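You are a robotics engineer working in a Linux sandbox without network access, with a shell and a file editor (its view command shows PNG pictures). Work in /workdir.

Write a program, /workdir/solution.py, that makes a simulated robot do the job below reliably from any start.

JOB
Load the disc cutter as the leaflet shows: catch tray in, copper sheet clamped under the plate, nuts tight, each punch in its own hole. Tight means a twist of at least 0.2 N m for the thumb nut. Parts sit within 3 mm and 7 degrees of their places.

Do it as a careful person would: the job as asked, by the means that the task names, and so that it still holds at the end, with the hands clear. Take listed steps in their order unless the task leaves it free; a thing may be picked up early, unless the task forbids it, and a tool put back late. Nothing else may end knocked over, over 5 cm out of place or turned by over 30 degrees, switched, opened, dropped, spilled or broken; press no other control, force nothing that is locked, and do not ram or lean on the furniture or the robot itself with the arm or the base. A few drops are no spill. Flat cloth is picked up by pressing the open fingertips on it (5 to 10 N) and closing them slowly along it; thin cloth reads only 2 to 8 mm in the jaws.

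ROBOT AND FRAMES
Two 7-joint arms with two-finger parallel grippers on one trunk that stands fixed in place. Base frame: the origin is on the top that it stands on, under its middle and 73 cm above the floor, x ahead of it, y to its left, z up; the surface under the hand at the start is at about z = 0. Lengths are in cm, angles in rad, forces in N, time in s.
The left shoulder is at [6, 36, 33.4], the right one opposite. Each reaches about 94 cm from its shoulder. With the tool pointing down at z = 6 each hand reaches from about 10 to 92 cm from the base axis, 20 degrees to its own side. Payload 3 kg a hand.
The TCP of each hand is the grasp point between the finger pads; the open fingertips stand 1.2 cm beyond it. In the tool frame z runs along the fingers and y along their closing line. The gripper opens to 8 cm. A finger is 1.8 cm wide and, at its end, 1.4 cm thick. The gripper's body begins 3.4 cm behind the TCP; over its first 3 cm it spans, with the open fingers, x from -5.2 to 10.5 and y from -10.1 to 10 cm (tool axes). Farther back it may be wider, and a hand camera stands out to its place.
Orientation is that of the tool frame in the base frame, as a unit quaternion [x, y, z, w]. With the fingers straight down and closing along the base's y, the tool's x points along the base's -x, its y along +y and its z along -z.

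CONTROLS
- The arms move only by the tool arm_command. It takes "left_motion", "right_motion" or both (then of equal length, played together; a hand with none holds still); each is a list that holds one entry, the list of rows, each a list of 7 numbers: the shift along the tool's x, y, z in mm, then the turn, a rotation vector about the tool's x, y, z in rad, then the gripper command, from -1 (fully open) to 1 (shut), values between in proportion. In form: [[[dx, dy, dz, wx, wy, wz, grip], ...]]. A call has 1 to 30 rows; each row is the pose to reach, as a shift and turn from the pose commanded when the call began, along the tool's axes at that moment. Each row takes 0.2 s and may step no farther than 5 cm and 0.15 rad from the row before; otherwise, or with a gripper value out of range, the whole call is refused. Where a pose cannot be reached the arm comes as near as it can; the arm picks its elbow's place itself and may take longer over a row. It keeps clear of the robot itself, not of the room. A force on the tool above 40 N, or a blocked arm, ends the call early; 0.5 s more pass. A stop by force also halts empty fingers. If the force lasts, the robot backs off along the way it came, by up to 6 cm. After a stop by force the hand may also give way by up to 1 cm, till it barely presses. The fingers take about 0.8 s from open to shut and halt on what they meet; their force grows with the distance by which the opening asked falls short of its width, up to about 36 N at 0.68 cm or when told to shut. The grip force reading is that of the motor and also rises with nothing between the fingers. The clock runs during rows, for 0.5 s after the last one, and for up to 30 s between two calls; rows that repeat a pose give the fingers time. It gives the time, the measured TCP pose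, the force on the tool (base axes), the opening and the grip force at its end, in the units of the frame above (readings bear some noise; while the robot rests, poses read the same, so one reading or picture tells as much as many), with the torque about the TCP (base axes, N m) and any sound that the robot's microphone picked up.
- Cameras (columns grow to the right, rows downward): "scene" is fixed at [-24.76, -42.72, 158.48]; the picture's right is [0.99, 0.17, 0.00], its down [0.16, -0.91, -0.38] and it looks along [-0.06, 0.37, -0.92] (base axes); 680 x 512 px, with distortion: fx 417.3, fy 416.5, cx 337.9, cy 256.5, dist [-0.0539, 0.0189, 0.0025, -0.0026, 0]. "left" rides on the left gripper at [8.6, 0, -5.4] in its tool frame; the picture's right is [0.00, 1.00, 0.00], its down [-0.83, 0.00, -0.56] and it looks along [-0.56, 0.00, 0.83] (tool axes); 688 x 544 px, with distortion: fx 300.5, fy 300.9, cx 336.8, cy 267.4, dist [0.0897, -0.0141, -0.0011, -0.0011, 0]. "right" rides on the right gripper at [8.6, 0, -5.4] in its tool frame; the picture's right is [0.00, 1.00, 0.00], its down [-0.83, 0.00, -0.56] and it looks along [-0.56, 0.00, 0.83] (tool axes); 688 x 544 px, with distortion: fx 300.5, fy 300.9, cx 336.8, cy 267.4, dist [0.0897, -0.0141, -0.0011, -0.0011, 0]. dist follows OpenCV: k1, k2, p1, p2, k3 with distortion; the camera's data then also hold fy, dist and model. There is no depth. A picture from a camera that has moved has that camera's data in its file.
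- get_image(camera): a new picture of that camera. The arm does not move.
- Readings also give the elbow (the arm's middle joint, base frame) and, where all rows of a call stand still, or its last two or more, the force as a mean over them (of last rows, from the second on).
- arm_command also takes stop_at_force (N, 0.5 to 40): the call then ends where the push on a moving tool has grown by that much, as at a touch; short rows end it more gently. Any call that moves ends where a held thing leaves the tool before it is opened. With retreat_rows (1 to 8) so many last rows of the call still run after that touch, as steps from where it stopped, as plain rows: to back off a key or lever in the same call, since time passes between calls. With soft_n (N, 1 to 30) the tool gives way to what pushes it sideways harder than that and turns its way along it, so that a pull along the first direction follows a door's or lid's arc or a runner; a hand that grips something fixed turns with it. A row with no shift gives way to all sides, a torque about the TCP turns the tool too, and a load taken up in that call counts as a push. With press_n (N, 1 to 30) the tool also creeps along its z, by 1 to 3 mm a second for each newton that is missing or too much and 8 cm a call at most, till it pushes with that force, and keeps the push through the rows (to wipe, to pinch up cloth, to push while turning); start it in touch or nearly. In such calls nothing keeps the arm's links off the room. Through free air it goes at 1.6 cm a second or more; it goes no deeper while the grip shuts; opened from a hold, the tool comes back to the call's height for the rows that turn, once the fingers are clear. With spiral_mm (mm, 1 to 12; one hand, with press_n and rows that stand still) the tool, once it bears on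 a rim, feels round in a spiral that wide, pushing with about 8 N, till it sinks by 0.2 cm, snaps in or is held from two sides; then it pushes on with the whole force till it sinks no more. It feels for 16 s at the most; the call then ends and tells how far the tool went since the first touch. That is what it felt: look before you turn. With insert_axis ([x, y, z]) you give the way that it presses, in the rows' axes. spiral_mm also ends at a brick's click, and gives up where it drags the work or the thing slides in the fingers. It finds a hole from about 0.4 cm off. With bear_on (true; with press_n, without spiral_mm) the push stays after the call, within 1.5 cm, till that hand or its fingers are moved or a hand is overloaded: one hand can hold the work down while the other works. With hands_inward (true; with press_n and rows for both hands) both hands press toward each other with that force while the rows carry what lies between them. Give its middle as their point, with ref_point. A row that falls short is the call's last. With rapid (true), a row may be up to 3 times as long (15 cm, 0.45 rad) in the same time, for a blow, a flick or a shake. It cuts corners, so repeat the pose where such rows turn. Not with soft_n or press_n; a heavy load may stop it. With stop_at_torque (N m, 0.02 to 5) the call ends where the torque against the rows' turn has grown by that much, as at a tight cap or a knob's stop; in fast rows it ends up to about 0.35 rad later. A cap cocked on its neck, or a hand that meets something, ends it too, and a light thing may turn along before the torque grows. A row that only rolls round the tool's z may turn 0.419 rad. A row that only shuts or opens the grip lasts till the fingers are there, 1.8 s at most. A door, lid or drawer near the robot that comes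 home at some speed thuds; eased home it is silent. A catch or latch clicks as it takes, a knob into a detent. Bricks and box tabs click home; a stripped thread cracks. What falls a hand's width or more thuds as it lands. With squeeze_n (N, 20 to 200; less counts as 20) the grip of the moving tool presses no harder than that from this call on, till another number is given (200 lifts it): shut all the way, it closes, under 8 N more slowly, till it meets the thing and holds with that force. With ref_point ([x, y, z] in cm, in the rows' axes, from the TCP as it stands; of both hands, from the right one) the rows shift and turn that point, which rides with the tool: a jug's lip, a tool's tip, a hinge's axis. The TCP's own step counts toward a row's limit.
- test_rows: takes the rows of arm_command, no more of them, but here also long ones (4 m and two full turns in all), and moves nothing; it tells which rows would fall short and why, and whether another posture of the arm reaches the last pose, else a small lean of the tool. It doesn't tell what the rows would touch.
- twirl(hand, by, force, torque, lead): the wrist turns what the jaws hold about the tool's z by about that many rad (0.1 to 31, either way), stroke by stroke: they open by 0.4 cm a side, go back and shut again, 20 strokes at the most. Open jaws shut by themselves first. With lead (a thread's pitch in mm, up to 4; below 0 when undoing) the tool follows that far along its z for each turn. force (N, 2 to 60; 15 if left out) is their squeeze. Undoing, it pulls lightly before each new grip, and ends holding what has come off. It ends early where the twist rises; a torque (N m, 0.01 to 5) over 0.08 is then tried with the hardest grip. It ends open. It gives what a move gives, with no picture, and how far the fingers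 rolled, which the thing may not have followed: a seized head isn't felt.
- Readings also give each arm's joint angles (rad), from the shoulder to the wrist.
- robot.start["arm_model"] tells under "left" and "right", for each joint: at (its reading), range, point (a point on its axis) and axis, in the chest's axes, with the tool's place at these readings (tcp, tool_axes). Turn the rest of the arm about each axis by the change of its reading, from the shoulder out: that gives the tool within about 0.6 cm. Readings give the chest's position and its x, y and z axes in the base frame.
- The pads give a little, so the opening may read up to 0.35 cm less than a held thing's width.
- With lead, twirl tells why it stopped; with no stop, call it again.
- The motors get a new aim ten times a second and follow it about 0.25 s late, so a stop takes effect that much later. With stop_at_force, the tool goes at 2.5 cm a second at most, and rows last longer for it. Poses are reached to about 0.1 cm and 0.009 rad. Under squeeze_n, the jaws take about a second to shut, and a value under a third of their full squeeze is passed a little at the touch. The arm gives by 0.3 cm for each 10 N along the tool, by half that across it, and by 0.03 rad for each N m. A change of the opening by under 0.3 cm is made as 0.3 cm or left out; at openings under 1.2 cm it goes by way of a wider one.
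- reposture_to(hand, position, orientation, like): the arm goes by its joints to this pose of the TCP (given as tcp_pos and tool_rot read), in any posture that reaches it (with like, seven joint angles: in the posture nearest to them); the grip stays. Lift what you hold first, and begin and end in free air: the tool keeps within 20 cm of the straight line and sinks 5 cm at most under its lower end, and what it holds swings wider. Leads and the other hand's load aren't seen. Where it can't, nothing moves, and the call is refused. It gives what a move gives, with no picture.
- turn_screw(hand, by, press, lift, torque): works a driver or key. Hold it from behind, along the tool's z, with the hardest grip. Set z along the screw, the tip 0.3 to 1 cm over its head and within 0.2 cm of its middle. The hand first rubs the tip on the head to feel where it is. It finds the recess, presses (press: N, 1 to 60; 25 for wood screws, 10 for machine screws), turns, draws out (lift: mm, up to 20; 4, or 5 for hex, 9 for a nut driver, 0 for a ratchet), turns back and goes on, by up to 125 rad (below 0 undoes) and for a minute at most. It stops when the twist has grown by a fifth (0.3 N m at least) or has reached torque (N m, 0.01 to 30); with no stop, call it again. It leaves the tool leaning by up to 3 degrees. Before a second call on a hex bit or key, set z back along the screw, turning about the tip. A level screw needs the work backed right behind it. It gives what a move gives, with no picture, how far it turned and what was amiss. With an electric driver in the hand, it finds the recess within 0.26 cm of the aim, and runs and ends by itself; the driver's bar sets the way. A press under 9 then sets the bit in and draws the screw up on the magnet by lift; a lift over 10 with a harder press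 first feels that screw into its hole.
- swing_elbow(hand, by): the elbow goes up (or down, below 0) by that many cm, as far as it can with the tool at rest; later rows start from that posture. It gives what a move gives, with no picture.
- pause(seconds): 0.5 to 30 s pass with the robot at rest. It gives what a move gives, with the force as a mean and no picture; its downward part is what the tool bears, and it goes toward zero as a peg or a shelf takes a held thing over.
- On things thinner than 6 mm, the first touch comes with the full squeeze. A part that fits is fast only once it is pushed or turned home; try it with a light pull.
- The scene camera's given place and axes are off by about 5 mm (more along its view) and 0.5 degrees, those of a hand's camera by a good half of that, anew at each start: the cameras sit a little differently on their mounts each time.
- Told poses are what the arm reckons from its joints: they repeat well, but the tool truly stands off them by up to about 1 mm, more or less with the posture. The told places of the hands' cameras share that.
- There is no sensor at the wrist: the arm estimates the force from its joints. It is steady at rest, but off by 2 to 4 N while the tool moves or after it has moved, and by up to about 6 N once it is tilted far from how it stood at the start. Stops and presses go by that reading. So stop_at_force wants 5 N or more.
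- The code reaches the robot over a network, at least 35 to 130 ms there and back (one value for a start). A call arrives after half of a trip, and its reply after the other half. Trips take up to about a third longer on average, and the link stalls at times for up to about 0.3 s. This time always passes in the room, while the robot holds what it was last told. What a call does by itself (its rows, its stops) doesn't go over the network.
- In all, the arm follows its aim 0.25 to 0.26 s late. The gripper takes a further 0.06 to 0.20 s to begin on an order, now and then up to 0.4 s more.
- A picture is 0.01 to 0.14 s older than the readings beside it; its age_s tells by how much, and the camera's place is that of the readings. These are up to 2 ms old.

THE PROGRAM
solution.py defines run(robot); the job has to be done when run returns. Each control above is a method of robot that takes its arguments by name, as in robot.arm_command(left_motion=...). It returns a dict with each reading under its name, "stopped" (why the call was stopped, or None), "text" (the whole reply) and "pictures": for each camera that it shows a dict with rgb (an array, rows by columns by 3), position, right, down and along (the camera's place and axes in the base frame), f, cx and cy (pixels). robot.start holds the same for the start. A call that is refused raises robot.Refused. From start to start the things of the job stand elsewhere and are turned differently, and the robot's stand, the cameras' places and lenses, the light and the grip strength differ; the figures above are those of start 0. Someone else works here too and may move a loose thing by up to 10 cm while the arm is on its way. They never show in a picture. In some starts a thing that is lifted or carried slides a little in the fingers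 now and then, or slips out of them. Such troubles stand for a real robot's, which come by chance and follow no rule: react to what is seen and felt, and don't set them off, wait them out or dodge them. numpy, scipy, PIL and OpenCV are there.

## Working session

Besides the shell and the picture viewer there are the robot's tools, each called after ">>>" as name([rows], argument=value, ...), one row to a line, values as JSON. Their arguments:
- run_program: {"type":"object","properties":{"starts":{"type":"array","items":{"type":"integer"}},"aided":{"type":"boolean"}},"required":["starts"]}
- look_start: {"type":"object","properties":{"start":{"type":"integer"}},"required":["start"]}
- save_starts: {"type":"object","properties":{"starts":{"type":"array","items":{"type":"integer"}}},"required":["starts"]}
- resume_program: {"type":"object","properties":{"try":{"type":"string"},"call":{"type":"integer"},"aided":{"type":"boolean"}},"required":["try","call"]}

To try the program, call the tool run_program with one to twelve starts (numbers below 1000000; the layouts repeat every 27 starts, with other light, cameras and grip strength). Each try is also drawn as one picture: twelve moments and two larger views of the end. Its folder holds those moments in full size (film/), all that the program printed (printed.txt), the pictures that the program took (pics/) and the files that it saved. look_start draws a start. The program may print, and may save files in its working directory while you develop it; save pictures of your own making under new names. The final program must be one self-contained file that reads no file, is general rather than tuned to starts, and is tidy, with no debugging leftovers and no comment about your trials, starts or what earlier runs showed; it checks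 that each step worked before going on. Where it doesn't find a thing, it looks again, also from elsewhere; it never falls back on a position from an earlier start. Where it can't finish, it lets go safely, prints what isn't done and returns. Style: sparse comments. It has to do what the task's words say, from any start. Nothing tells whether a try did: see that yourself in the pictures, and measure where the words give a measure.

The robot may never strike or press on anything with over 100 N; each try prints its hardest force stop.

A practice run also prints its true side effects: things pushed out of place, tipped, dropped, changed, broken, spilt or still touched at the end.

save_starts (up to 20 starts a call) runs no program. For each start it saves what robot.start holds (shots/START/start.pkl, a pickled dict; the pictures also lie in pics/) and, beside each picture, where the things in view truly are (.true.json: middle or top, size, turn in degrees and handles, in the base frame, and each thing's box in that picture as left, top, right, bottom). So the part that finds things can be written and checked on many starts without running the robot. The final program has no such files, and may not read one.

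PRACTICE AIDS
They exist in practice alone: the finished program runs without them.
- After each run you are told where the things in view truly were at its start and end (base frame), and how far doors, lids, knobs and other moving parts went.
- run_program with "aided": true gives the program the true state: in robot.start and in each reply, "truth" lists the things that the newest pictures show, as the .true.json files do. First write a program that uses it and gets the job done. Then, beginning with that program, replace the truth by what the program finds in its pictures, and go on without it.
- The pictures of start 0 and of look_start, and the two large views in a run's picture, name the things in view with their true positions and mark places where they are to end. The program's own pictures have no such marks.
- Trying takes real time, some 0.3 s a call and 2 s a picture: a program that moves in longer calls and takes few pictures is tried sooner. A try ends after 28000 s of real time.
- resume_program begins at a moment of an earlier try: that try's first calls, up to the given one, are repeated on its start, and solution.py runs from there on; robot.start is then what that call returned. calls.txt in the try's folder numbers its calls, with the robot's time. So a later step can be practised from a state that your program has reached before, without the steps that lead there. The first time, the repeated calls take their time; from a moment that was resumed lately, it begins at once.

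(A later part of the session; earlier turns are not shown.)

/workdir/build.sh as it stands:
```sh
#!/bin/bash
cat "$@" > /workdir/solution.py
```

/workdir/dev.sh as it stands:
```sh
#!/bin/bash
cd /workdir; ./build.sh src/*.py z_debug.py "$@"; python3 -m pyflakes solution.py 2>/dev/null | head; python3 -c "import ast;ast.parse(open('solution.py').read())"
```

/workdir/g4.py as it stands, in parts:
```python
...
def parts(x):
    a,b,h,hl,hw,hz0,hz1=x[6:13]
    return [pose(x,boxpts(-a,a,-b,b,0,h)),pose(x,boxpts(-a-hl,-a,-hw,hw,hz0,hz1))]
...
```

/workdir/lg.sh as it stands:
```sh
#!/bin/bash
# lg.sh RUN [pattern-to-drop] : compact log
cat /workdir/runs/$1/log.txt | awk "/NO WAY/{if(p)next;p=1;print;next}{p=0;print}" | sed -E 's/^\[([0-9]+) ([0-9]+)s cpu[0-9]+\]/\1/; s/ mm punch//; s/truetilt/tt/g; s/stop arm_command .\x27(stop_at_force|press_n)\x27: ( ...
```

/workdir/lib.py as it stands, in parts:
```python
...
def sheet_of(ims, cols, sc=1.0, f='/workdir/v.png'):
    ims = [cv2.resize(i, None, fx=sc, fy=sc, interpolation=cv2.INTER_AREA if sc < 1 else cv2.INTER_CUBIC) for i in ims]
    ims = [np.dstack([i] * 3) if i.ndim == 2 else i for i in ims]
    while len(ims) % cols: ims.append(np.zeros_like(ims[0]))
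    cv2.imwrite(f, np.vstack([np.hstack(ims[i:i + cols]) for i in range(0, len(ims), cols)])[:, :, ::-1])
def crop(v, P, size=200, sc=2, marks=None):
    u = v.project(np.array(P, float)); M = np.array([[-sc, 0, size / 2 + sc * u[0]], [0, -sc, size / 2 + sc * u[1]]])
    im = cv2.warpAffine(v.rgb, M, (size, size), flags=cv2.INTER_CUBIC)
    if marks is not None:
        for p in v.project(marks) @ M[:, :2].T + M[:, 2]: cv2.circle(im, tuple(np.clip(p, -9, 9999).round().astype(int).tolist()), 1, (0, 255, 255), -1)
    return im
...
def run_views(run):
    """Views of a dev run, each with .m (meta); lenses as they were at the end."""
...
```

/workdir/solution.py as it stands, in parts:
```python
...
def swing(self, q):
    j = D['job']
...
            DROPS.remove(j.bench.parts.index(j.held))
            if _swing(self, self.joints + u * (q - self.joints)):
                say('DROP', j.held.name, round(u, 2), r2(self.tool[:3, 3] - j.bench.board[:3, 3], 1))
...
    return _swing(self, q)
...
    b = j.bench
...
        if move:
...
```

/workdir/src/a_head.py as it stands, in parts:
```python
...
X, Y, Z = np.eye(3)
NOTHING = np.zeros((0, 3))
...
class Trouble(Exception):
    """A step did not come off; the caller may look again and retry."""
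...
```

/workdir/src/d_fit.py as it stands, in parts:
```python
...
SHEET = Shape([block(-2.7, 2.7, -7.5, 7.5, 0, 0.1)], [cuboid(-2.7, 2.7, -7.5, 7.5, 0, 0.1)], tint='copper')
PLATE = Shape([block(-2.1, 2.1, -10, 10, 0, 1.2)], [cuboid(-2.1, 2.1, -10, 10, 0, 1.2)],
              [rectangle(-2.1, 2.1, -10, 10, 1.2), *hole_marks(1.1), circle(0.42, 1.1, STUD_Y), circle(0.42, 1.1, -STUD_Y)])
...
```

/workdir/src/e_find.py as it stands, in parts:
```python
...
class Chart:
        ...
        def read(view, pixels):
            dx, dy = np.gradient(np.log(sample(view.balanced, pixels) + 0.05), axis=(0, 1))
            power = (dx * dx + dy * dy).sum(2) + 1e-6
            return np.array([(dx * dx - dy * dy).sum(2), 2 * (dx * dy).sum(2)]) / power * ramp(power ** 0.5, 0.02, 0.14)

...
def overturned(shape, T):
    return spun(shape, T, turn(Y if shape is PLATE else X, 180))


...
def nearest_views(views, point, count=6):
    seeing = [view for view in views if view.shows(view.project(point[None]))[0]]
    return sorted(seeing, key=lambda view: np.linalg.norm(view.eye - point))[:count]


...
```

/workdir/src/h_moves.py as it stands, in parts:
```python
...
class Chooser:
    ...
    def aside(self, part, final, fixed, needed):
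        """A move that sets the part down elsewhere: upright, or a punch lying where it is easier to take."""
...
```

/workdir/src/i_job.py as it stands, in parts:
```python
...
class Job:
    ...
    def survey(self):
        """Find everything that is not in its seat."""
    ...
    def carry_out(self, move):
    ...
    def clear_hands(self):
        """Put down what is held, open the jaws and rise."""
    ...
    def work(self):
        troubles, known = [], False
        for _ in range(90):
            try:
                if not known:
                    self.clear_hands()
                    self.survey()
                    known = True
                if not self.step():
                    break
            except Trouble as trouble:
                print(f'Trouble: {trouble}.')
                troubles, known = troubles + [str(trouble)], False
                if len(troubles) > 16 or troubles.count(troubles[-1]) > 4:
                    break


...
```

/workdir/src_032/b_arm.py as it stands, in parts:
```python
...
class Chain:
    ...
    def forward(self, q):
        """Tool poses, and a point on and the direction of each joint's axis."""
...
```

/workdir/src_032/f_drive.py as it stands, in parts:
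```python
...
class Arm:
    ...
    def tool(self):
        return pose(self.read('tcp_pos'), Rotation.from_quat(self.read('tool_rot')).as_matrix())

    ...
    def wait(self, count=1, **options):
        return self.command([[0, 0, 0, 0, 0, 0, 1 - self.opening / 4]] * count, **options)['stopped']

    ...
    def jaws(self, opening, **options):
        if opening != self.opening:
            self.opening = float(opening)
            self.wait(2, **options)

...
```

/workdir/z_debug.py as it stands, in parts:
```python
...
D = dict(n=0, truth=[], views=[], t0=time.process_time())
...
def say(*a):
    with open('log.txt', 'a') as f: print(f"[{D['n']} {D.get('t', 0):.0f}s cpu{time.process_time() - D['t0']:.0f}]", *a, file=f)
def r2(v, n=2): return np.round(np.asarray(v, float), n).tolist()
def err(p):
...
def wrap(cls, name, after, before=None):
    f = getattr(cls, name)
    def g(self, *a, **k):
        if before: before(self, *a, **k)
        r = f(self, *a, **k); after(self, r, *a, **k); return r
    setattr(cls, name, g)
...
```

```bash
cd /workdir && cat > z_drop.py <<'EOF'


# practice only: let parts go on their way (or turn them over), to try the recovery
DROPS = [0, 0, 0, 1, 1, 1, 2, 2, 2]
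FLIPS = [0, 2, 3]
LAST = 2
def flipping(j): return j.bench.cutter.T[0, 3] < 31
_swing = Arm.swing
def swing(self, q):
    j = D['job']
    if j.held and j.arm is self and j.bench.parts.index(j.held) in DROPS and not flipping(j) and not j.grip.askew:
        rng = D.setdefault('rng', np.random.default_rng(int(1e5 * abs(j.bench.cutter.T[0, 3])) % 9973))
        way = np.linalg.norm(self.chain.forward(q[None])[0][0][:3, 3] - self.tool[:3, 3])
        D['left'] = D.get('left') or rng.uniform(1, {SHEET: 18, PLATE: 11}.get(j.held.shape, 22))
        u, D['left'] = D['left'] / max(way, 0.01), D['left'] - way
        if u < 1 or j.planned is q or np.allclose(j.planned, q):
            D['left'] = None; u = min(u, 0.95)
            DROPS.remove(j.bench.parts.index(j.held))
            if _swing(self, self.joints + u * (q - self.joints)):
                say('DROP', j.held.name, round(u, 2), r2(self.tool[:3, 3] - j.bench.board[:3, 3], 1))
                self.jaws(min(self.width + 1.6, 8)); self.wait(3); self.jaws(0)
                raise Trouble('forced drop ' + str(len(DROPS)))
    return _swing(self, q)
Arm.swing = swing
wrap(Job, 'go', lambda j, r, a, q: None, lambda j, a, q: setattr(j, 'planned', q))
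wrap(Job, 'drag', lambda j, r, p: say('DRAGGED', err(p)))
_step = Job.step
def step(j):
    b = j.bench
    if b.parts[3 if flipping(j) else LAST].done: return False
    part = next(p for p in b.parts if not p.done)
    if flipping(j) and b.parts.index(part) in FLIPS and part.T is not None:
        FLIPS.remove(b.parts.index(part)); keep = part.T; part.T = overturned(part.shape, part.T)
        move = j.chooser.aside(part, False, b.parts, NOTHING)
        if move:
            say('FLIP', part.name); part.failures = 1; j.carry_out(move); raise Trouble('turned over ' + part.name)
        part.T = keep
    return _step(j)
Job.step = step
def work(self):
    troubles, known = [], False
    for _ in range(90):
        try:
            if not known:
                self.clear_hands(); self.survey(); known = True
            if not self.step(): break
        except Trouble as trouble:
            print(f'Trouble: {trouble}.')
            troubles, known = troubles + [str(trouble)], False
            if len(troubles) > 22 or troubles[-3:].count(troubles[-1]) > 2: break
Job.work = work
def undone(j): return [p.name for p in j.bench.parts[:3] if not p.done]
Job.undone = undone
EOF
./dev.sh z_drop.py
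```

```text
(no output)
```

>>> run_program(starts=[121,126,128,129,131,132], aided=true)

```text
start 121: the program ran to its end; ended at 925 s after 503 calls; force stops 0; side effects: none; picture: runs/034_start121/film.png
truly, at the start (base frame, cm): catch tray middle [25.3, -11.4, 1.8], turned -90.0 degrees; copper sheet middle [24.0, 29.1, 2.2], turned -90.0 degrees; guide plate middle [39.1, 9.1, 2.3], turned -90.0 degrees; ten millimetre punch middle [38.6, 29.1, 3.5], turned -90.0 degrees; twelve millimetre punch middle [38.6, -6.3, 3.5], turned -90.0 degrees; fourteen millimetre punch middle [33.0, -18.3, 3.5], turned 148.0 degrees; sixteen millimetre punch middle [34.1, 44.4, 2.6], turned 154.0 degrees; nineteen millimetre punch middle [52.6, -19.6, 2.6], turned 51.0 degrees; twenty-two millimetre punch middle [50.9, 33.4, 2.6], turned 60.0 degrees; thumb nut middle [34.6, 35.6, 1.7], turned 77.0 degrees; thumb nut middle [53.3, 40.6, 0.8], turned -29.0 degrees; leaflet middle [54.5, 6.8, 13.3], turned -91.0 degrees; disc cutter base middle [28.6, 9.1, 4.5], turned -90.0 degrees; green work board middle [30.6, 9.1, 1.2], turned -90.0 degrees
truly, at the end (base frame, cm): catch tray middle [27.3, 9.2, 2.2], turned -90.0 degrees; copper sheet middle [28.6, 9.0, 5.2], turned -90.0 degrees; guide plate middle [28.6, 9.2, 5.8], turned -90.0 degrees; ten millimetre punch middle [38.6, 29.1, 3.5], turned -90.0 degrees; twelve millimetre punch middle [38.6, -6.3, 3.5], turned -90.0 degrees; fourteen millimetre punch middle [33.0, -18.3, 3.5], turned 148.0 degrees; sixteen millimetre punch middle [34.1, 44.4, 2.6], turned 154.0 degrees; nineteen millimetre punch middle [52.6, -19.6, 2.6], turned 51.0 degrees; twenty-two millimetre punch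 middle [50.9, 33.4, 2.6], turned 60.0 degrees; thumb nut middle [34.6, 35.6, 1.7], turned 77.0 degrees; thumb nut middle [28.6, 17.7, 7.9], turned 161.0 degrees
Trouble: turned over catch tray.
Trouble: the fingers did not get around the catch tray.
Trouble: turned over thumb nut.
The disc cutter is loaded.
503 calls 121 pictures 924.8 s, cpu 197

start 126: the program ran to its end; ended at 2116 s after 1154 calls; force stops 0; side effects: none; picture: runs/034_start126/film.png
truly, at the start (base frame, cm): catch tray middle [14.9, -2.4, 0.9], turned -38.0 degrees; copper sheet middle [29.0, 34.1, 2.2], turned -90.0 degrees; guide plate middle [44.1, 14.1, 2.3], turned -90.0 degrees; ten millimetre punch middle [43.6, 34.1, 3.5], turned -90.0 degrees; twelve millimetre punch middle [43.6, -1.3, 3.5], turned -90.0 degrees; fourteen millimetre punch middle [32.9, -7.1, 3.5], turned 98.0 degrees; sixteen millimetre punch middle [39.4, 37.9, 3.5], turned -16.0 degrees; twenty-two millimetre punch middle [39.7, -2.7, 3.5], turned -38.0 degrees; thumb nut middle [22.8, 17.0, 1.1], turned 163.0 degrees; thumb nut middle [47.2, 30.4, 1.7], turned 139.0 degrees; leaflet middle [62.0, 14.7, 13.3], turned -87.0 degrees; disc cutter base middle [33.6, 14.1, 4.5], turned -90.0 degrees; green work board middle [35.6, 14.1, 1.2], turned -90.0 degrees
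truly, at the end (base frame, cm): catch tray middle [32.3, 14.2, 2.2], turned -90.0 degrees; copper sheet middle [38.5, 14.4, 2.6], turned -90.0 degrees; guide plate middle [41.9, 14.1, 2.3], turned -90.0 degrees; ten millimetre punch middle [43.6, 34.1, 3.5], turned -90.0 degrees; twelve millimetre punch middle [43.6, -1.3, 3.5], turned -90.0 degrees; fourteen millimetre punch middle [32.9, -7.1, 3.5], turned 98.0 degrees; sixteen millimetre punch middle [39.4, 37.9, 3.5], turned -15.0 degrees; nineteen millimetre punch middle [39.4, -12.6, 3.5], turned 62.0 degrees; twenty-two millimetre punch middle [39.7, -2.7, 3.5], turned -38.0 degrees; thumb nut middle [12.2, 17.1, 0.8], turned 107.0 degrees; thumb nut middle [47.2, 30.4, 1.7], turned 139.0 degrees
Trouble: forced drop 8.
Trouble: forced drop 7.
Trouble: forced drop 6.
Trouble: a part slipped out of the fingers.
Trouble: forced drop 5.
Trouble: forced drop 4.
Trouble: the copper sheet is not where it was.
Trouble: forced drop 3.
Trouble: the copper sheet cannot be taken.
Trouble: the copper sheet cannot be taken.
Trouble: a part slipped out of the fingers.
Trouble: the fingers did not get around the guide plate.
Trouble: the fingers did not get around the guide plate.
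Trouble: the fingers did not get around the guide plate.
Not done: guide plate.
1154 calls 295 pictures 2116.1 s, cpu 705

start 128: the program ran to its end; ended at 2078 s after 1089 calls; force stops 1, the hardest at 59 N; side effects: none; picture: runs/034_start128/film.png
truly, at the start (base frame, cm): catch tray middle [25.6, -13.2, 1.8], turned -107.0 degrees; copper sheet middle [29.0, 29.1, 2.2], turned -90.0 degrees; guide plate middle [44.1, 9.1, 2.3], turned -90.0 degrees; ten millimetre punch middle [43.6, 29.1, 3.5], turned -90.0 degrees; twelve millimetre punch middle [43.6, -6.3, 3.5], turned -90.0 degrees; sixteen millimetre punch middle [10.6, 17.0, 2.6], turned -37.0 degrees; nineteen millimetre punch middle [37.0, -6.8, 3.5], turned -157.0 degrees; twenty-two millimetre punch middle [48.4, 40.9, 2.6], turned 140.0 degrees; thumb nut middle [25.8, 5.1, 1.7], turned 137.0 degrees; thumb nut middle [33.9, 42.8, 0.8], turned 122.0 degrees; leaflet middle [63.2, 4.9, 13.3], turned -90.0 degrees; green work board middle [35.6, 9.1, 1.2], turned -90.0 degrees; disc cutter base middle [33.6, 9.1, 4.5], turned -90.0 degrees
truly, at the end (base frame, cm): catch tray middle [32.3, 9.1, 2.2], turned -90.0 degrees; copper sheet middle [33.6, 9.1, 5.2], turned -91.0 degrees; guide plate middle [33.6, 9.1, 5.8], turned -90.0 degrees; ten millimetre punch middle [43.6, 29.1, 3.5], turned -90.0 degrees; twelve millimetre punch middle [43.6, -6.3, 3.5], turned -90.0 degrees; fourteen millimetre punch middle [48.2, -21.9, 2.6], turned 144.0 degrees; sixteen millimetre punch middle [10.6, 17.0, 2.6], turned -37.0 degrees; nineteen millimetre punch middle [37.0, -6.8, 3.5], turned -157.0 degrees; twenty-two millimetre punch middle [48.4, 40.9, 2.6],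 turned 140.0 degrees; thumb nut middle [15.1, -4.5, 0.8], turned 161.0 degrees; thumb nut middle [33.9, 42.8, 0.8], turned 122.0 degrees
Trouble: forced drop 8.
Trouble: forced drop 7.
Trouble: forced drop 6.
Trouble: forced drop 5.
Trouble: the copper sheet cannot be taken.
Trouble: the copper sheet cannot be taken.
Trouble: forced drop 4.
Trouble: forced drop 3.
Trouble: the cutter was not found.
Trouble: forced drop 2.
Trouble: the guide plate cannot be taken.
Trouble: the guide plate cannot be taken.
The disc cutter is loaded.
1089 calls 299 pictures 2077.6 s, cpu 606

start 129: the program ran to its end; ended at 1980 s after 1090 calls; force stops 2, the hardest at 42 N; side effects: none; picture: runs/034_start129/film.png
truly, at the start (base frame, cm): catch tray middle [30.9, -16.5, 1.8], turned 2.0 degrees; copper sheet middle [29.0, 29.1, 2.2], turned -90.0 degrees; guide plate middle [44.1, 9.1, 2.3], turned -90.0 degrees; ten millimetre punch middle [43.6, 29.1, 3.5], turned -90.0 degrees; fourteen millimetre punch middle [24.4, 2.6, 3.5], turned 167.0 degrees; nineteen millimetre punch middle [50.7, -13.3, 0.9], turned 93.0 degrees; twenty-two millimetre punch middle [19.9, -2.5, 1.1], turned 91.0 degrees; thumb nut middle [15.0, 16.7, 0.8], turned 177.0 degrees; thumb nut middle [45.0, 42.6, 0.8], turned 61.0 degrees; blue cloth middle [45.1, -36.9, 1.6], its own corners [[49.8, -46.9, 0.5], [44.6, -37.2, 0.1], [36.0, -25.8, 0.1], [51.8, -38.8, 0.1]], 26% lying open; leaflet middle [62.3, 13.3, 13.3], turned -90.0 degrees; disc cutter base middle [33.6, 9.1, 4.5], turned -90.0 degrees; green work board middle [35.6, 9.1, 1.2], turned -90.0 degrees
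truly, at the end (base frame, cm): catch tray middle [32.3, 9.1, 2.2], turned -90.0 degrees; copper sheet middle [33.6, 9.2, 5.2], turned -90.0 degrees; guide plate middle [39.8, 9.4, 1.9], turned -90.0 degrees; ten millimetre punch middle [43.6, 29.1, 3.5], turned -90.0 degrees; twelve millimetre punch middle [43.6, -6.3, 3.5], turned -90.0 degrees; fourteen millimetre punch middle [16.6, -15.0, 2.6], turned 92.0 degrees; sixteen millimetre punch middle [14.9, 12.3, 2.6], turned -41.0 degrees; nineteen millimetre punch middle [50.7, -13.3, 0.9], turned 93.0 degrees; twenty-two millimetre punch middle [19.9, -2.5, 1.1], turned 91.0 degrees; thumb nut middle [15.0, 16.7, 0.8], turned 177.0 degrees; thumb nut middle [45.0, 42.6, 0.8], turned 61.0 degrees
Trouble: forced drop 8.
Trouble: forced drop 7.
Trouble: forced drop 6.
Trouble: forced drop 5.
Trouble: the copper sheet cannot be taken.
Trouble: the copper sheet cannot be taken.
Trouble: forced drop 4.
Trouble: forced drop 3.
Trouble: forced drop 2.
Trouble: the guide plate cannot be taken.
Trouble: the guide plate cannot be taken.
Trouble: the guide plate cannot be taken.
Not done: guide plate.
1090 calls 271 pictures 1979.7 s, cpu 501

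start 131: the program ran to its end; ended at 1461 s after 822 calls; force stops 0; side effects: none; picture: runs/034_start131/film.png
truly, at the start (base frame, cm): catch tray middle [21.6, -13.8, 1.5], turned -76.0 degrees; copper sheet middle [29.0, 29.1, 2.2], turned -90.0 degrees; guide plate middle [44.1, 9.1, 2.3], turned -90.0 degrees; ten millimetre punch middle [43.6, 29.1, 3.5], turned -90.0 degrees; twelve millimetre punch middle [43.6, -6.3, 3.5], turned -90.0 degrees; sixteen millimetre punch middle [40.5, 35.8, 3.5], turned -70.0 degrees; nineteen millimetre punch middle [36.0, -13.5, 3.5], turned 12.0 degrees; twenty-two millimetre punch middle [39.5, -5.1, 3.5], turned 100.0 degrees; thumb nut middle [17.2, 22.6, 0.8], turned -151.0 degrees; leaflet middle [60.4, 7.3, 13.3], turned -94.0 degrees; disc cutter base middle [33.6, 9.1, 4.5], turned -90.0 degrees; green work board middle [35.6, 9.1, 1.2], turned -90.0 degrees; blue cloth middle [45.1, -36.8, 1.6], its own corners [[49.8, -46.9, 0.5], [44.6, -37.2, 0.1], [36.0, -25.8, 0.1], [51.8, -38.8, 0.1]], 26% lying open
truly, at the end (base frame, cm): catch tray middle [32.2, 9.1, 2.2], turned -89.0 degrees; copper sheet middle [29.3, 18.6, 3.4], turned -96.0 degrees; guide plate middle [44.1, 9.1, 2.3], turned -90.0 degrees; ten millimetre punch middle [43.6, 29.1, 3.5], turned -90.0 degrees; twelve millimetre punch middle [43.6, -6.3, 3.5], turned -90.0 degrees; fourteen millimetre punch middle [39.4, -13.5, 3.5], turned -13.0 degrees; sixteen millimetre punch middle [40.5, 35.8, 3.5], turned -70.0 degrees; nineteen millimetre punch middle [36.0, -13.5, 3.5], turned 12.0 degrees; twenty-two millimetre punch middle [39.5, -5.1, 3.5], turned 100.0 degrees; thumb nut middle [12.1, 13.6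, 0.8], turned -139.0 degrees; thumb nut middle [17.2, 22.6, 0.8], turned -151.0 degrees
Trouble: forced drop 8.
Trouble: forced drop 7.
Trouble: forced drop 6.
Trouble: forced drop 5.
Trouble: the copper sheet cannot be taken.
Trouble: the copper sheet cannot be taken.
Trouble: forced drop 4.
Trouble: the copper sheet cannot be taken.
Trouble: the copper sheet cannot be taken.
Trouble: the copper sheet cannot be taken.
Not done: copper sheet, guide plate.
822 calls 200 pictures 1460.8 s, cpu 382

start 132: the program ran to its end; ended at 1178 s after 623 calls; force stops 0; side effects: none; picture: runs/034_start132/film.png
truly, at the start (base frame, cm): catch tray middle [30.3, -11.4, 1.8], turned -90.0 degrees; copper sheet middle [29.0, 29.1, 2.2], turned -90.0 degrees; guide plate middle [44.1, 9.1, 2.3], turned -90.0 degrees; ten millimetre punch middle [43.6, 29.1, 3.5], turned -90.0 degrees; twelve millimetre punch middle [43.6, -6.3, 3.5], turned -90.0 degrees; sixteen millimetre punch middle [50.7, 42.5, 2.6], turned -58.0 degrees; nineteen millimetre punch middle [15.8, -5.1, 2.6], turned -62.0 degrees; twenty-two millimetre punch middle [30.7, 45.1, 2.6], turned 96.0 degrees; thumb nut middle [22.9, 28.9, 1.2], turned -17.0 degrees; thumb nut middle [13.3, 11.0, 0.8], turned 58.0 degrees; leaflet middle [60.9, 6.8, 13.3], turned -93.0 degrees; disc cutter base middle [33.6, 9.1, 4.5], turned -90.0 degrees; green work board middle [35.6, 9.1, 1.2], turned -90.0 degrees; blue cloth middle [45.1, -36.8, 1.6], its own corners [[49.8, -46.9, 0.5], [44.6, -37.2, 0.1], [36.0, -25.8, 0.1], [51.8, -38.8, 0.1]], 26% lying open
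truly, at the end (base frame, cm): catch tray middle [32.3, 9.1, 2.2], turned -89.0 degrees; copper sheet middle [24.3, 17.2, 1.0], turned -105.0 degrees; guide plate middle [44.1, 9.1, 2.3], turned -90.0 degrees; ten millimetre punch middle [43.6, 29.1, 3.5], turned -90.0 degrees; twelve millimetre punch middle [43.6, -6.3, 3.5], turned -90.0 degrees; fourteen millimetre punch middle [17.2, 12.9, 0.7], turned 72.0 degrees; sixteen millimetre punch middle [50.7, 42.5, 2.6], turned -58.0 degrees; nineteen millimetre punch middle [15.8, -5.1, 2.6], turned -61.0 degrees; twenty-two millimetre punch middle [30.7, 45.1, 2.6], turned 96.0 degrees; thumb nut middle [22.8, 28.9, 1.2], turned -17.0 degrees; thumb nut middle [13.3, 11.0, 0.8], turned 58.0 degrees
Trouble: forced drop 8.
Trouble: forced drop 7.
Trouble: forced drop 6.
Trouble: forced drop 5.
Trouble: the copper sheet cannot be taken.
Trouble: the copper sheet cannot be taken.
Trouble: the copper sheet cannot be taken.
Not done: copper sheet, guide plate.
623 calls 154 pictures 1178.0 s, cpu 288
```

```bash
cd /workdir; for s in 121 126; do echo == $s; W=150 ./lg.sh 034_start$s | grep -E "TROUBLE|MOVE|DROP|DRAGGED|FLIP|stop (8|6|18|20)|press_n|^[0-9]+     (tray|sheet|plate)" | awk '/TROUBLE forced/{next}{print}' | sed -E 's/ cost [0-9.+]+//; s/ place yaw.*grip/ grip/; s/row [0-9]+ \((left|right) hand\): //; s/ q \[.*//' | awk '/^[0-9]+     /{k=$2; v=$3; if(last[k]==substr(v,1,8))next; last[k]=substr(v,1,8)}{print}' | head -70; done
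```

```text
== 121
50     tray at[-3.4,-20.6,1.8] tilt 1 s0.69 ERR[-0.11,0.02,-0.07] tt 0 dyaw 0.2
50     sheet at[-4.6,20.0,2.2] tilt 0 s0.79 ERR[0.0,0.07,-0.07] tt 0 dyaw -0.3
50     plate at[10.5,-0.1,2.3] tilt 0 s0.67 ERR[0.02,0.0,-0.04] tt 0 dyaw -0.2
50 FLIP tray
50 MOVE tray left aside[-18.5,4.7,0.1] pick yaw 90 lean -1 RELAYASKEW grip [0.0,-2.5,0.38]
55   stop 8 | touch | tcp [-2.11,-18.07,2.4] F [-0.7,2.3,1.6] w 8.01
90 TROUBLE turned over tray
151     tray at[-18.5,6.1,0.8] tilt 178 s0.61 ERR[0.05,0.03,-0.03] tt 178 dyaw 0.5
151 MOVE tray right aside[-15.7,-22.5,0.1] pick yaw 179 lean 0 RELAYASKEW grip [0.0,-2.5,-0.12]
191 MOVE tray left final pick yaw 0 lean 15  grip [-4.85,0.0,2.11]
201   stop 8 | touch | tcp [-20.16,-22.57,3.14] F [-0.8,0.0,2.3] w 3.18
201 TROUBLE the fingers did not get around the tray
247     tray at[-18.9,-13.9,1.0] tilt 0 s0.65 ERR[-0.1,0.14,-0.01] tt 0 dyaw 0.4
247 MOVE tray right aside[-15.6,3.0,0.1] pick yaw 0 lean 25 ASKEW grip [0.0,-6.45,1.99]
272 MOVE tray right final pick yaw -180 lean 0  grip [-4.85,0.0,1.42]
304 MOVE sheet right final pick yaw 90 lean -0  grip [0.0,-4.0,0.32]
332 MOVE plate right final pick yaw 90 lean -0  grip [-1.2,0.0,1.77]
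359 FLIP nut
359 MOVE nut left aside[-15.5,0.0,0.1] pick yaw -61 lean -0 RELAY grip [0.0,-0.0,0.05]
405 TROUBLE turned over nut
473 MOVE nut right final pick yaw 161 lean 0  grip [0.0,0.0,1.42]
496   press_n 10 | it sank and bears again,or is held from two sides | tcp [0.05,8.34,8.61] F [-1.4,-0.6,1.1] w 2.46
== 126
71     tray at[-18.8,-16.5,0.9] tilt 4 s0.79 ERR[-0.03,0.02,-0.1] tt 0 dyaw -0.2
71     sheet at[-4.6,19.9,2.3] tilt 1 s0.79 ERR[0.05,-0.06,0.01] tt 0 dyaw 0.1
71     plate at[10.5,-0.0,2.3] tilt 0 s0.81 ERR[0.04,0.0,-0.04] tt 0 dyaw -0.0
71 MOVE tray right aside[-15.7,-12.0,0.1] pick yaw 142 lean 0  grip [0.0,2.5,1.92]
84 DROP tray 0.95 [-15.9,-9.7,9.0]
155     tray at[-16.7,-12.3,1.0] tilt 0 s0.70 ERR[-0.04,0.04,-0.01] tt 0 dyaw 0.0
155 MOVE nut right aside[-21.5,3.0,0.1] pick yaw 1 lean -6  grip [0.11,0.0,1.74]
182 MOVE tray right final pick yaw -176 lean 0  grip [-4.85,0.0,1.42]
200 DROP tray 0.82 [-13.1,-1.9,9.5]
263     tray at[-9.5,-1.9,1.9] tilt 1 s0.64 ERR[0.03,0.03,-0.0] tt 0 dyaw -0.3
263 MOVE tray right final pick yaw 1 lean -1  grip [-4.85,0.0,1.42]
280 DROP tray 0.95 [-11.3,-0.1,9.7]
343     tray at[-7.9,-0.1,2.0] tilt 6 s0.69 ERR[-0.02,-0.02,0.02] tt 4 dyaw -0.1
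343 MOVE tray right final pick yaw 180 lean 6  grip [-4.85,0.0,1.42]
374 MOVE sheet right final pick yaw 90 lean -0  grip [0.0,0.0,0.32]
385   stop 18 | the held thing left the tool | tcp [-4.68,20.03,7.25] F [-0.6,1.0,1.5] w 3.92
385 TROUBLE a part slipped out of the fingers
445 MOVE sheet right final pick yaw 90 lean 0  grip [0.0,-2.0,0.32]
462 DROP sheet 0.13 [-3.7,16.0,10.2]
525     sheet at[-3.6,18.0,2.3] tilt 0 s0.72 ERR[0.04,-0.08,0.01] tt 0 dyaw 0.6
525 MOVE sheet right final pick yaw 91 lean 0  grip [0.0,-2.0,0.32]
542 DROP sheet 0.49 [-3.5,12.9,13.8]
597     sheet at[-3.5,15.2,3.5] tilt 19 s0.78 ERR[-0.02,0.01,0.01] tt 19 dyaw 0.6
597 MOVE sheet right final pick yaw 85 lean 19  grip [0.0,0.0,0.32]
606 TROUBLE the sheet is not where it was
665     sheet at[-6.3,16.1,2.3] tilt 9 s0.78 ERR[0.07,-0.0,0.11] tt 8 dyaw 0.9
665 MOVE sheet right final pick yaw 70 lean 8  grip [0.0,-2.0,0.32]
683 DROP sheet 0.26 [-6.3,11.0,14.1]
754     sheet at[-6.4,13.1,-0.3] tilt 44 s0.77 ERR[-0.43,0.27,-2.93] tt 24 dyaw 3.1
754 TROUBLE the sheet cannot be taken
817     sheet at[-6.0,12.8,2.6] tilt 24 s0.78 ERR[-0.04,-0.01,-0.03] tt 24 dyaw -1.5
821   stop 6 | touch | tcp [-5.93,12.81,4.44] F [-0.4,1.3,3.0] w 0.07
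822   stop 6 | touch | tcp [-5.91,12.82,4.39] F [-1.8,1.5,3.1] w 0.07
824 DRAGGED sheet at[-6.0,12.8,2.6] tilt 24 s0.78 ERR[-0.04,-0.01,-0.03] tt 24 dyaw -1.5
824 TROUBLE the sheet cannot be taken
884     sheet at[-6.4,12.9,2.0] tilt 7 s0.76 ERR[0.05,-0.01,-0.02] tt 7 dyaw -0.0
884 MOVE sheet right final pick yaw 77 lean -7  grip [0.0,4.0,0.32]
915 MOVE plate left final pick yaw -90 lean 0  grip [0.0,0.0,1.45]
933 TROUBLE a part slipped out of the fingers
991     plate at[8.3,-0.0,2.3] tilt 180 s0.81 ERR[0.09,-0.01,-0.06] tt 180 dyaw -0.2
991 MOVE plate right aside[10.5,-0.0,1.7] pick yaw -89 lean -0 RELAYASKEW grip [-0.2,-1.2,-0.25]
998   stop 8 | touch | tcp [8.37,-1.12,4.44] F [0.6,4.0,2.8] w 5.15
998 TROUBLE the fingers did not get around the plate
1075     plate at[8.3,0.0,2.3] tilt 180 s0.78 ERR[0.08,0.02,-0.07] tt 180 dyaw 0.4
1075 MOVE plate left aside[10.5,-0.0,1.7] pick yaw -90 lean -0 RELAYASKEW grip [-0.2,1.2,-0.25]
1082   stop 8 | touch | tcp [8.55,1.13,4.33] F [2.5,-1.5,0.3] w 5.2
1082 TROUBLE the fingers did not get around the plate
1146 MOVE plate right aside[10.5,-0.0,1.7] pick yaw 90 lean 0 RELAYASKEW grip [-0.2,-1.2,-0.25]
1152   stop 8 | touch | tcp [8.5,-1.25,4.34] F [0.4,1.3,1.8] w 5.15
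1152 TROUBLE the fingers did not get around the plate
```

```bash
cd /workdir && cat > ev.sh <<'EOF'
#!/bin/bash
# ev.sh RUN [from-call] [kinds] : events only
W=${W:-150} ./lg.sh $1 | awk -v f=${2:-0} '$1>=f' | grep -E "TROUBLE|MOVE|DROP|DRAGGED|FLIP|stop (8|6|18|20|12|15)|stop reposture|stop arm_command|press_n|NO WAY|^[0-9]+     (${3:-tray|sheet|plate})" | awk '/TROUBLE forced/{next}{print}' | sed -E 's/ cost [0-9.+]+//; s/ place yaw.*grip/ grip/; s/row [0-9]+ \((left|right) hand\): //; s/ q \[.*//; s/ dyaw.*//' | awk '/^[0-9]+     /{k=$2; v=$3; sub(/at\[/,"",v); split(v,a,","); if(k in X && (a[1]-X[k])^2+(a[2]-Y[k])^2<0.1)next; X[k]=a[1]; Y[k]=a[2]}{print}'
EOF
chmod +x ev.sh; W=170 ./lg.sh 034_start121 | awk '$1>=185 && $1<=202'; echo; ./ev.sh 034_start128 330 | head -50; echo;  ./ev.sh 034_start129 330 | head -50
```

```text
186   stop 7 | row 13 (left hand): touch | tcp [-15.65,-20.03,1.55] F [-1.4,1.7,1.8] w 6.57 q [0.8,-2.7]
187   stop 7 | row 3 (left hand): touch | tcp [-15.63,-20.06,1.54] F [-1.8,2.5,3.2] w 6.57 q [0.8,-2.7]
187   lower True short [0.01,-0.03,0.12] F [-1.8,2.5,3.2]
191   track tray at[-17.0,-22.5,1.0] tilt 0 s0.86 ERR[-0.18,0.03,0.07] tt 0 dyaw 0.0
191   -> not done tray at[-17.0,-22.5,1.0] tilt 0 s0.86 ERR[-0.18,0.03,0.07] tt 0 dyaw 0.0
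191 MOVE tray left final cost 1.8+0.5+3.4 pick yaw 0 lean 15  place yaw -0 lean 15 grip [-4.85,0.0,2.11]
200   track tray at[-16.9,-22.5,1.1] tilt 0 s0.87 ERR[-0.11,0.0,0.09] tt 0 dyaw 0.1
201   stop 8 | row 15 (left hand): touch | tcp [-20.16,-22.57,3.14] F [-0.8,0.0,2.3] w 3.18 q [1.2,1.1]
201 TROUBLE the fingers did not get around the tray

356 MOVE sheet right final pick yaw 90 lean 0  grip [0.0,0.0,0.32]
371 DROP sheet 0.43 [-1.9,12.1,11.4]
439     sheet at[-3.3,12.2,3.8] tilt 43 s0.76 ERR[0.01,0.03,0.04] tt 43
439     plate at[10.6,0.0,2.3] tilt 0 s0.80 ERR[0.06,0.05,-0.08] tt 0
439 TROUBLE the sheet cannot be taken
501   stop 6 | touch | tcp [-3.33,12.34,4.58] F [-0.7,0.2,1.7] w 0.0
502   stop 6 | touch | tcp [-3.34,12.25,4.61] F [-0.8,-0.9,0.7] w 0.0
504 DRAGGED sheet at[-3.3,12.2,3.9] tilt 42 s0.71 ERR[-0.03,0.0,0.04] tt 43
504 TROUBLE the sheet cannot be taken
556     sheet at[-4.9,13.3,2.0] tilt 8 s0.83 ERR[-0.03,0.07,0.02] tt 8
556 MOVE sheet right final pick yaw 42 lean -5  grip [0.0,6.0,0.32]
574 DROP sheet 0.8 [0.0,8.4,12.1]
629     sheet at[-1.0,2.6,6.9] tilt 13 s0.80 ERR[0.04,0.01,0.01] tt 12
629 MOVE sheet right final pick yaw 81 lean -13  grip [0.0,0.0,0.32]
646 DROP sheet 0.95 [-0.0,0.1,12.5]
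726 TROUBLE the cutter was not found
781     sheet at[-0.0,0.1,5.3] tilt 0 s0.77 ERR[-0.03,-0.01,-0.02] tt 0
781 MOVE sheet left final pick yaw -90 lean 0  grip [0.0,0.0,0.32]
811 MOVE plate left final pick yaw -90 lean 0  grip [0.0,0.0,1.45]
824 DROP plate 0.55 [4.6,-0.4,12.4]
885     plate at[7.6,-0.2,2.4] tilt 160 s0.78 ERR[-0.01,-0.01,0.07] tt 160
885 TROUBLE the plate cannot be taken
945   stop 6 | touch | tcp [7.84,-0.15,4.53] F [1.4,1.7,2.0] w 0.0
946   stop 6 | touch | tcp [7.86,-0.19,4.53] F [0.6,1.2,2.8] w 0.0
947   press_n 14 | the force on the tool passed its limit at 59 N | tcp [8.76,-0.14,4.17] F [0.8,-0.2,-0.1] w 0.04
948 DRAGGED plate at[7.7,-0.1,2.4] tilt 180 s0.73 ERR[0.14,0.08,0.03] tt 160
948 TROUBLE the plate cannot be taken
1008     plate at[8.1,-0.2,2.4] tilt 180 s0.79 ERR[0.03,-0.05,-0.06] tt 180
1008 MOVE plate left aside[10.5,0.0,1.7] pick yaw -87 lean 0 RELAYASKEW grip [-0.2,-1.2,-0.25]
1054 MOVE plate left final pick yaw -90 lean -0  grip [0.0,0.0,1.45]

374     tray at[-0.6,-12.1,5.3] tilt 53 s0.78 ERR[-0.01,0.01,0.06] tt 53
374     sheet at[-4.6,20.0,2.2] tilt 0 s0.90 ERR[-0.02,0.05,-0.08] tt 0
374     plate at[10.5,-0.0,2.3] tilt 0 s0.86 ERR[0.04,0.0,-0.02] tt 0
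374 MOVE tray right final pick yaw -84 lean 52  grip [-4.85,0.0,1.92]
407 MOVE sheet right final pick yaw 90 lean 0  grip [0.0,0.0,0.32]
420 DROP sheet 0.49 [-1.6,11.0,11.6]
488     sheet at[-4.0,10.1,3.7] tilt 44 s0.79 ERR[-0.01,-0.06,0.13] tt 44
488 TROUBLE the sheet cannot be taken
571   stop 6 | touch | tcp [-4.07,10.22,5.92] F [-2.1,0.8,2.4] w 0.0
572   stop 6 | touch | tcp [-3.96,10.1,4.71] F [-0.4,0.5,1.4] w 0.0
574 DRAGGED sheet at[-4.0,10.1,3.7] tilt 44 s0.78 ERR[-0.02,-0.05,0.14] tt 44
574 TROUBLE the sheet cannot be taken
640     sheet at[-7.7,10.5,1.8] tilt 6 s0.91 ERR[0.03,0.02,0.04] tt 6
640 MOVE sheet right final pick yaw 74 lean 10  grip [0.0,4.0,0.51]
659 DROP sheet 0.95 [-0.3,4.6,12.9]
721     sheet at[-0.3,0.6,5.3] tilt 0 s0.86 ERR[-0.01,-0.03,0.05] tt 0
721 MOVE sheet left final pick yaw -91 lean -0  grip [0.0,0.0,0.32]
737 DROP sheet 0.95 [-0.1,0.1,12.4]
810     sheet at[-0.0,0.0,5.2] tilt 0 s0.87 ERR[-0.04,0.05,-0.01] tt 0
810 MOVE sheet right final pick yaw 91 lean -0  grip [0.0,0.0,0.32]
844 MOVE plate right final pick yaw 90 lean -0  grip [0.0,0.0,1.45]
859 DROP plate 0.41 [6.0,0.4,11.8]
938     plate at[6.2,0.3,2.0] tilt 11 s0.85 ERR[0.01,0.01,0.05] tt 12
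938 TROUBLE the plate cannot be taken
1007   stop 6 | touch | tcp [6.24,0.32,4.06] F [-0.6,0.2,0.3] w 0.0
1008   stop 6 | touch | tcp [6.25,0.33,4.05] F [-0.6,0.2,0.3] w 0.0
1009   press_n 14 | the force on the tool passed its limit at 42 N | tcp [6.53,0.37,4.14] F [-0.2,0.4,-0.8] w 0.0
1010 DRAGGED plate at[6.2,0.3,2.0] tilt 12 s0.84 ERR[0.03,0.01,0.02] tt 12
1010 TROUBLE the plate cannot be taken
1084   stop 6 | touch | tcp [6.19,0.3,4.01] F [-0.6,0.5,0.6] w 0.0
1085   stop 6 | touch | tcp [6.19,0.3,4.01] F [-0.9,0.4,0.4] w 0.0
1086   press_n 14 | the force on the tool passed its limit at 40 N | tcp [6.59,0.46,4.13] F [-0.6,-0.1,-1.3] w 0.04
1087 DRAGGED plate at[6.2,0.3,2.0] tilt 12 s0.83 ERR[-0.02,0.01,0.02] tt 12
1087 TROUBLE the plate cannot be taken
```

```bash
cd /workdir && ./ev.sh 034_start131 300 | head -40; echo;  ./ev.sh 034_start132 300 | head -40
```

```text
342     tray at[-7.7,-0.1,2.0] tilt 5 s0.75 ERR[0.02,0.07,-0.0] tt 4
342     sheet at[-4.7,20.1,2.2] tilt 0 s0.88 ERR[-0.05,0.1,-0.09] tt 0
342     plate at[10.5,-0.0,2.3] tilt 0 s0.74 ERR[0.02,0.03,-0.03] tt 0
342 MOVE tray left final pick yaw -1 lean -5  grip [-4.85,0.0,1.42]
374 MOVE sheet right final pick yaw 90 lean 0  grip [0.0,0.0,0.32]
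394 DROP sheet 0.44 [-1.9,12.0,11.4]
464     sheet at[-3.5,12.3,3.7] tilt 40 s0.80 ERR[0.02,0.05,0.03] tt 41
464 TROUBLE the sheet cannot be taken
538   stop 6 | touch | tcp [-3.47,12.3,4.55] F [0.5,1.7,3.4] w 0.0
539   stop 6 | touch | tcp [-3.49,12.27,4.55] F [-0.2,0.8,3.3] w 0.0
541 DRAGGED sheet at[-3.5,12.2,3.7] tilt 40 s0.73 ERR[-0.01,-0.01,0.05] tt 41
541 TROUBLE the sheet cannot be taken
595     sheet at[-4.7,13.3,2.8] tilt 12 s0.87 ERR[0.01,0.05,0.02] tt 12
595 MOVE sheet right final pick yaw 46 lean 9  grip [0.0,-6.0,0.32]
613 DROP sheet 0.51 [-3.7,2.0,11.9]
668     sheet at[-4.3,9.4,3.5] tilt 41 s0.80 ERR[-0.01,0.03,0.04] tt 40
668 TROUBLE the sheet cannot be taken
741   stop 6 | touch | tcp [-4.36,9.35,5.5] F [-0.5,-0.1,1.9] w 0.0
742   stop 6 | touch | tcp [-4.39,9.39,5.48] F [-0.4,-0.2,1.4] w 0.0
744 DRAGGED sheet at[-4.4,9.4,3.5] tilt 40 s0.77 ERR[-0.05,-0.0,0.03] tt 40
744 TROUBLE the sheet cannot be taken
816   stop 6 | touch | tcp [-4.31,9.43,5.54] F [-0.7,1.1,0.6] w 0.0
817   stop 6 | touch | tcp [-4.31,9.42,5.54] F [-0.7,1.0,0.5] w 0.0
819 DRAGGED sheet at[-4.3,9.4,3.5] tilt 40 s0.79 ERR[0.0,0.04,0.05] tt 40
819 TROUBLE the sheet cannot be taken

310     tray at[-16.2,-6.7,1.2] tilt 176 s0.73 ERR[-0.02,0.05,-0.08] tt 176
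310     sheet at[-4.6,20.0,2.2] tilt 0 s0.85 ERR[-0.03,0.08,-0.07] tt 0
310     plate at[10.5,0.0,2.4] tilt 0 s0.86 ERR[0.01,0.08,-0.02] tt 0
310 MOVE tray right aside[29.3,37.5,0.1] pick yaw -172 lean 4 RELAYASKEW grip [0.0,2.5,-0.12]
352 MOVE tray left final pick yaw 0 lean -0  grip [-4.85,0.0,1.42]
388 MOVE sheet right final pick yaw 90 lean 0  grip [0.0,-4.0,0.32]
407 DROP sheet 0.43 [-2.0,3.6,15.2]
479     sheet at[-9.3,7.9,1.1] tilt 1 s0.86 ERR[0.02,0.06,0.03] tt 180
479 TROUBLE the sheet cannot be taken
549   stop 6 | touch | tcp [-9.27,7.87,2.3] F [0.3,-1.3,2.3] w 0.0
550   stop 6 | touch | tcp [-9.25,7.9,2.3] F [0.0,-1.3,1.9] w 0.0
552 DRAGGED sheet at[-9.3,7.9,1.1] tilt 1 s0.90 ERR[0.02,0.06,0.04] tt 180
552 TROUBLE the sheet cannot be taken
617   stop 6 | touch | tcp [-9.23,8.05,2.3] F [1.2,-1.6,1.7] w 0.0
618   stop 6 | touch | tcp [-9.22,8.07,2.3] F [1.5,-2.0,1.0] w 0.0
620 DRAGGED sheet at[-9.3,8.0,1.1] tilt 1 s0.90 ERR[0.04,0.01,0.04] tt 180
620 TROUBLE the sheet cannot be taken
```

```bash
cd /workdir && cat mkstate.py mkexp.py; sed -n 545,553p runs/034_start132/calls.txt; cat > t.py <<'EOF'
exec(open('lib.py').read())
ims=[]
for s,name,lo,hi in ((132,'sheet',500,546),(131,'sheet',750,812),(129,'plate',1010,1080),(126,'sheet',1085,1146)):
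    V=run_views(f'034_start{s}')
    ns=[n for n in V.meta if lo<=n<=hi]
    c=[t for n in ns for t in V.meta[n]['truth'] if name in t['name']][-1]; print(s,c)
    P=np.array(c['centre'])
    vs=nearest_views([V[n] for n in ns],P,8)
    ims+=[crop(v,P,320,0.85*np.linalg.norm(v.eye-P)/20) for v in vs[:8:2]]
sheet_of(ims,4,1)
EOF
python3 t.py
```

```text
# mkstate.py RUN N [done indices] -> state.pkl
import sys,pickle,glob
P=pickle.load(open(glob.glob(f'runs/{sys.argv[1]}')[0]+'/views.pkl','rb')); ms={m['n']:m for m in P['views']}
st=dict(ms[int(sys.argv[2])]['state']); L={m['hand']:(m['mount'],m['white']) for m in P['views']}; old=pickle.load(open('state.pkl','rb'))['lenses']; st['lenses']=[L.get('left',old[0]),L.get('right',old[1])]
st['parts']=[(T,d or str(i) in sys.argv[3:]) for i,(T,d) in enumerate(st['parts'])]; print([int(d) for _,d in st['parts']])
pickle.dump(st,open('state.pkl','wb'))
# mkexp.py START_OR_PKL expfile -> solution.py with a known bench
import sys,pickle,glob
src=''.join(open(f).read() for f in sorted(glob.glob('src/*.py')))+open('z_debug.py').read()
a=sys.argv[1]; st=pickle.load(open(a if a.endswith('pkl') else f'bench{a}.pkl','rb'))
def plain(v):
    import numpy as np
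    if isinstance(v,np.ndarray): return v.tolist()
    if isinstance(v,(list,tuple)): return [plain(x) for x in v]
    if isinstance(v,dict): return {k:plain(x) for k,x in v.items()}
    return bool(v) if isinstance(v,np.bool_) else v
src+=f'''
STATE = {plain(st)!r}
def known_job(robot):
    j = Job(robot); b = j.bench; A = lambda v: None if v is None else np.array(v)
    b.board, b.leaflet, b.cutter.T = A(STATE['board']), A(STATE['leaflet']), A(STATE['cutter']); b.cloth = [Solid(A(T), -A(h), A(h)) for T, h in STATE['cloth']]
    for p, (T, d) in zip(b.parts, STATE['parts']): p.T, p.done = A(T), d
    b.sheet.home = b.sheet.T
    for arm, (mount, white) in zip((j.left, j.right), STATE.get('lenses', ())): arm.lens.mount, arm.lens.white = A(mount), A(white)
    return j
def tell(j, tag, name=None):
    a = j.arm; r = j.link.reading
    print(tag, 'tcp', r2(a.tool[:3, 3] - j.bench.board[:3, 3]), 'F', r2(a.read('contact_force'), 1), 'w', a.width, 'ff', a.read('finger_force'), (r['stopped'] or '')[:60])
    if name:
        a.look()
        for t in D['truth']:
            if name in t['name']: print('    ', t['name'], r2(np.array(t['centre']) - j.bench.board[:3, 3]), t['yaw'], t['tilt'])
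'''+open(sys.argv[2]).read()
open('solution.py','w').write(src)
545 1007.2 s get_image
546 1017.2 s reposture_to
547 1020.4 s arm_command
548 1023.4 s arm_command
549 1027.0 s arm_command
550 1028.1 s arm_command
551 1030.5 s arm_command
552 1034.2 s arm_command
553 1035.6 s arm_command
132 {'name': 'copper sheet', 'centre': [24.3, 17.0, 1.0], 'size': [15.0, 5.4, 0.1], 'yaw': -105.0, 'tilt': 180, 'foot_top_z': [0.9, 1.0]}
131 {'name': 'copper sheet', 'centre': [29.3, 18.5, 3.4], 'size': [15.0, 5.4, 0.1], 'yaw': -96.0, 'tilt': 40, 'foot_top_z': [0.9, 5.9]}
129 {'name': 'guide plate', 'centre': [39.8, 9.4, 1.9], 'size': [20.0, 4.2, 1.2], 'yaw': -90.0, 'tilt': 12, 'foot_top_z': [0.9, 3.0]}
126 {'name': 'copper sheet', 'centre': [38.5, 14.4, 2.6], 'size': [15.0, 5.4, 0.1], 'yaw': -90.0, 'tilt': 39, 'foot_top_z': [0.9, 4.4]}
```

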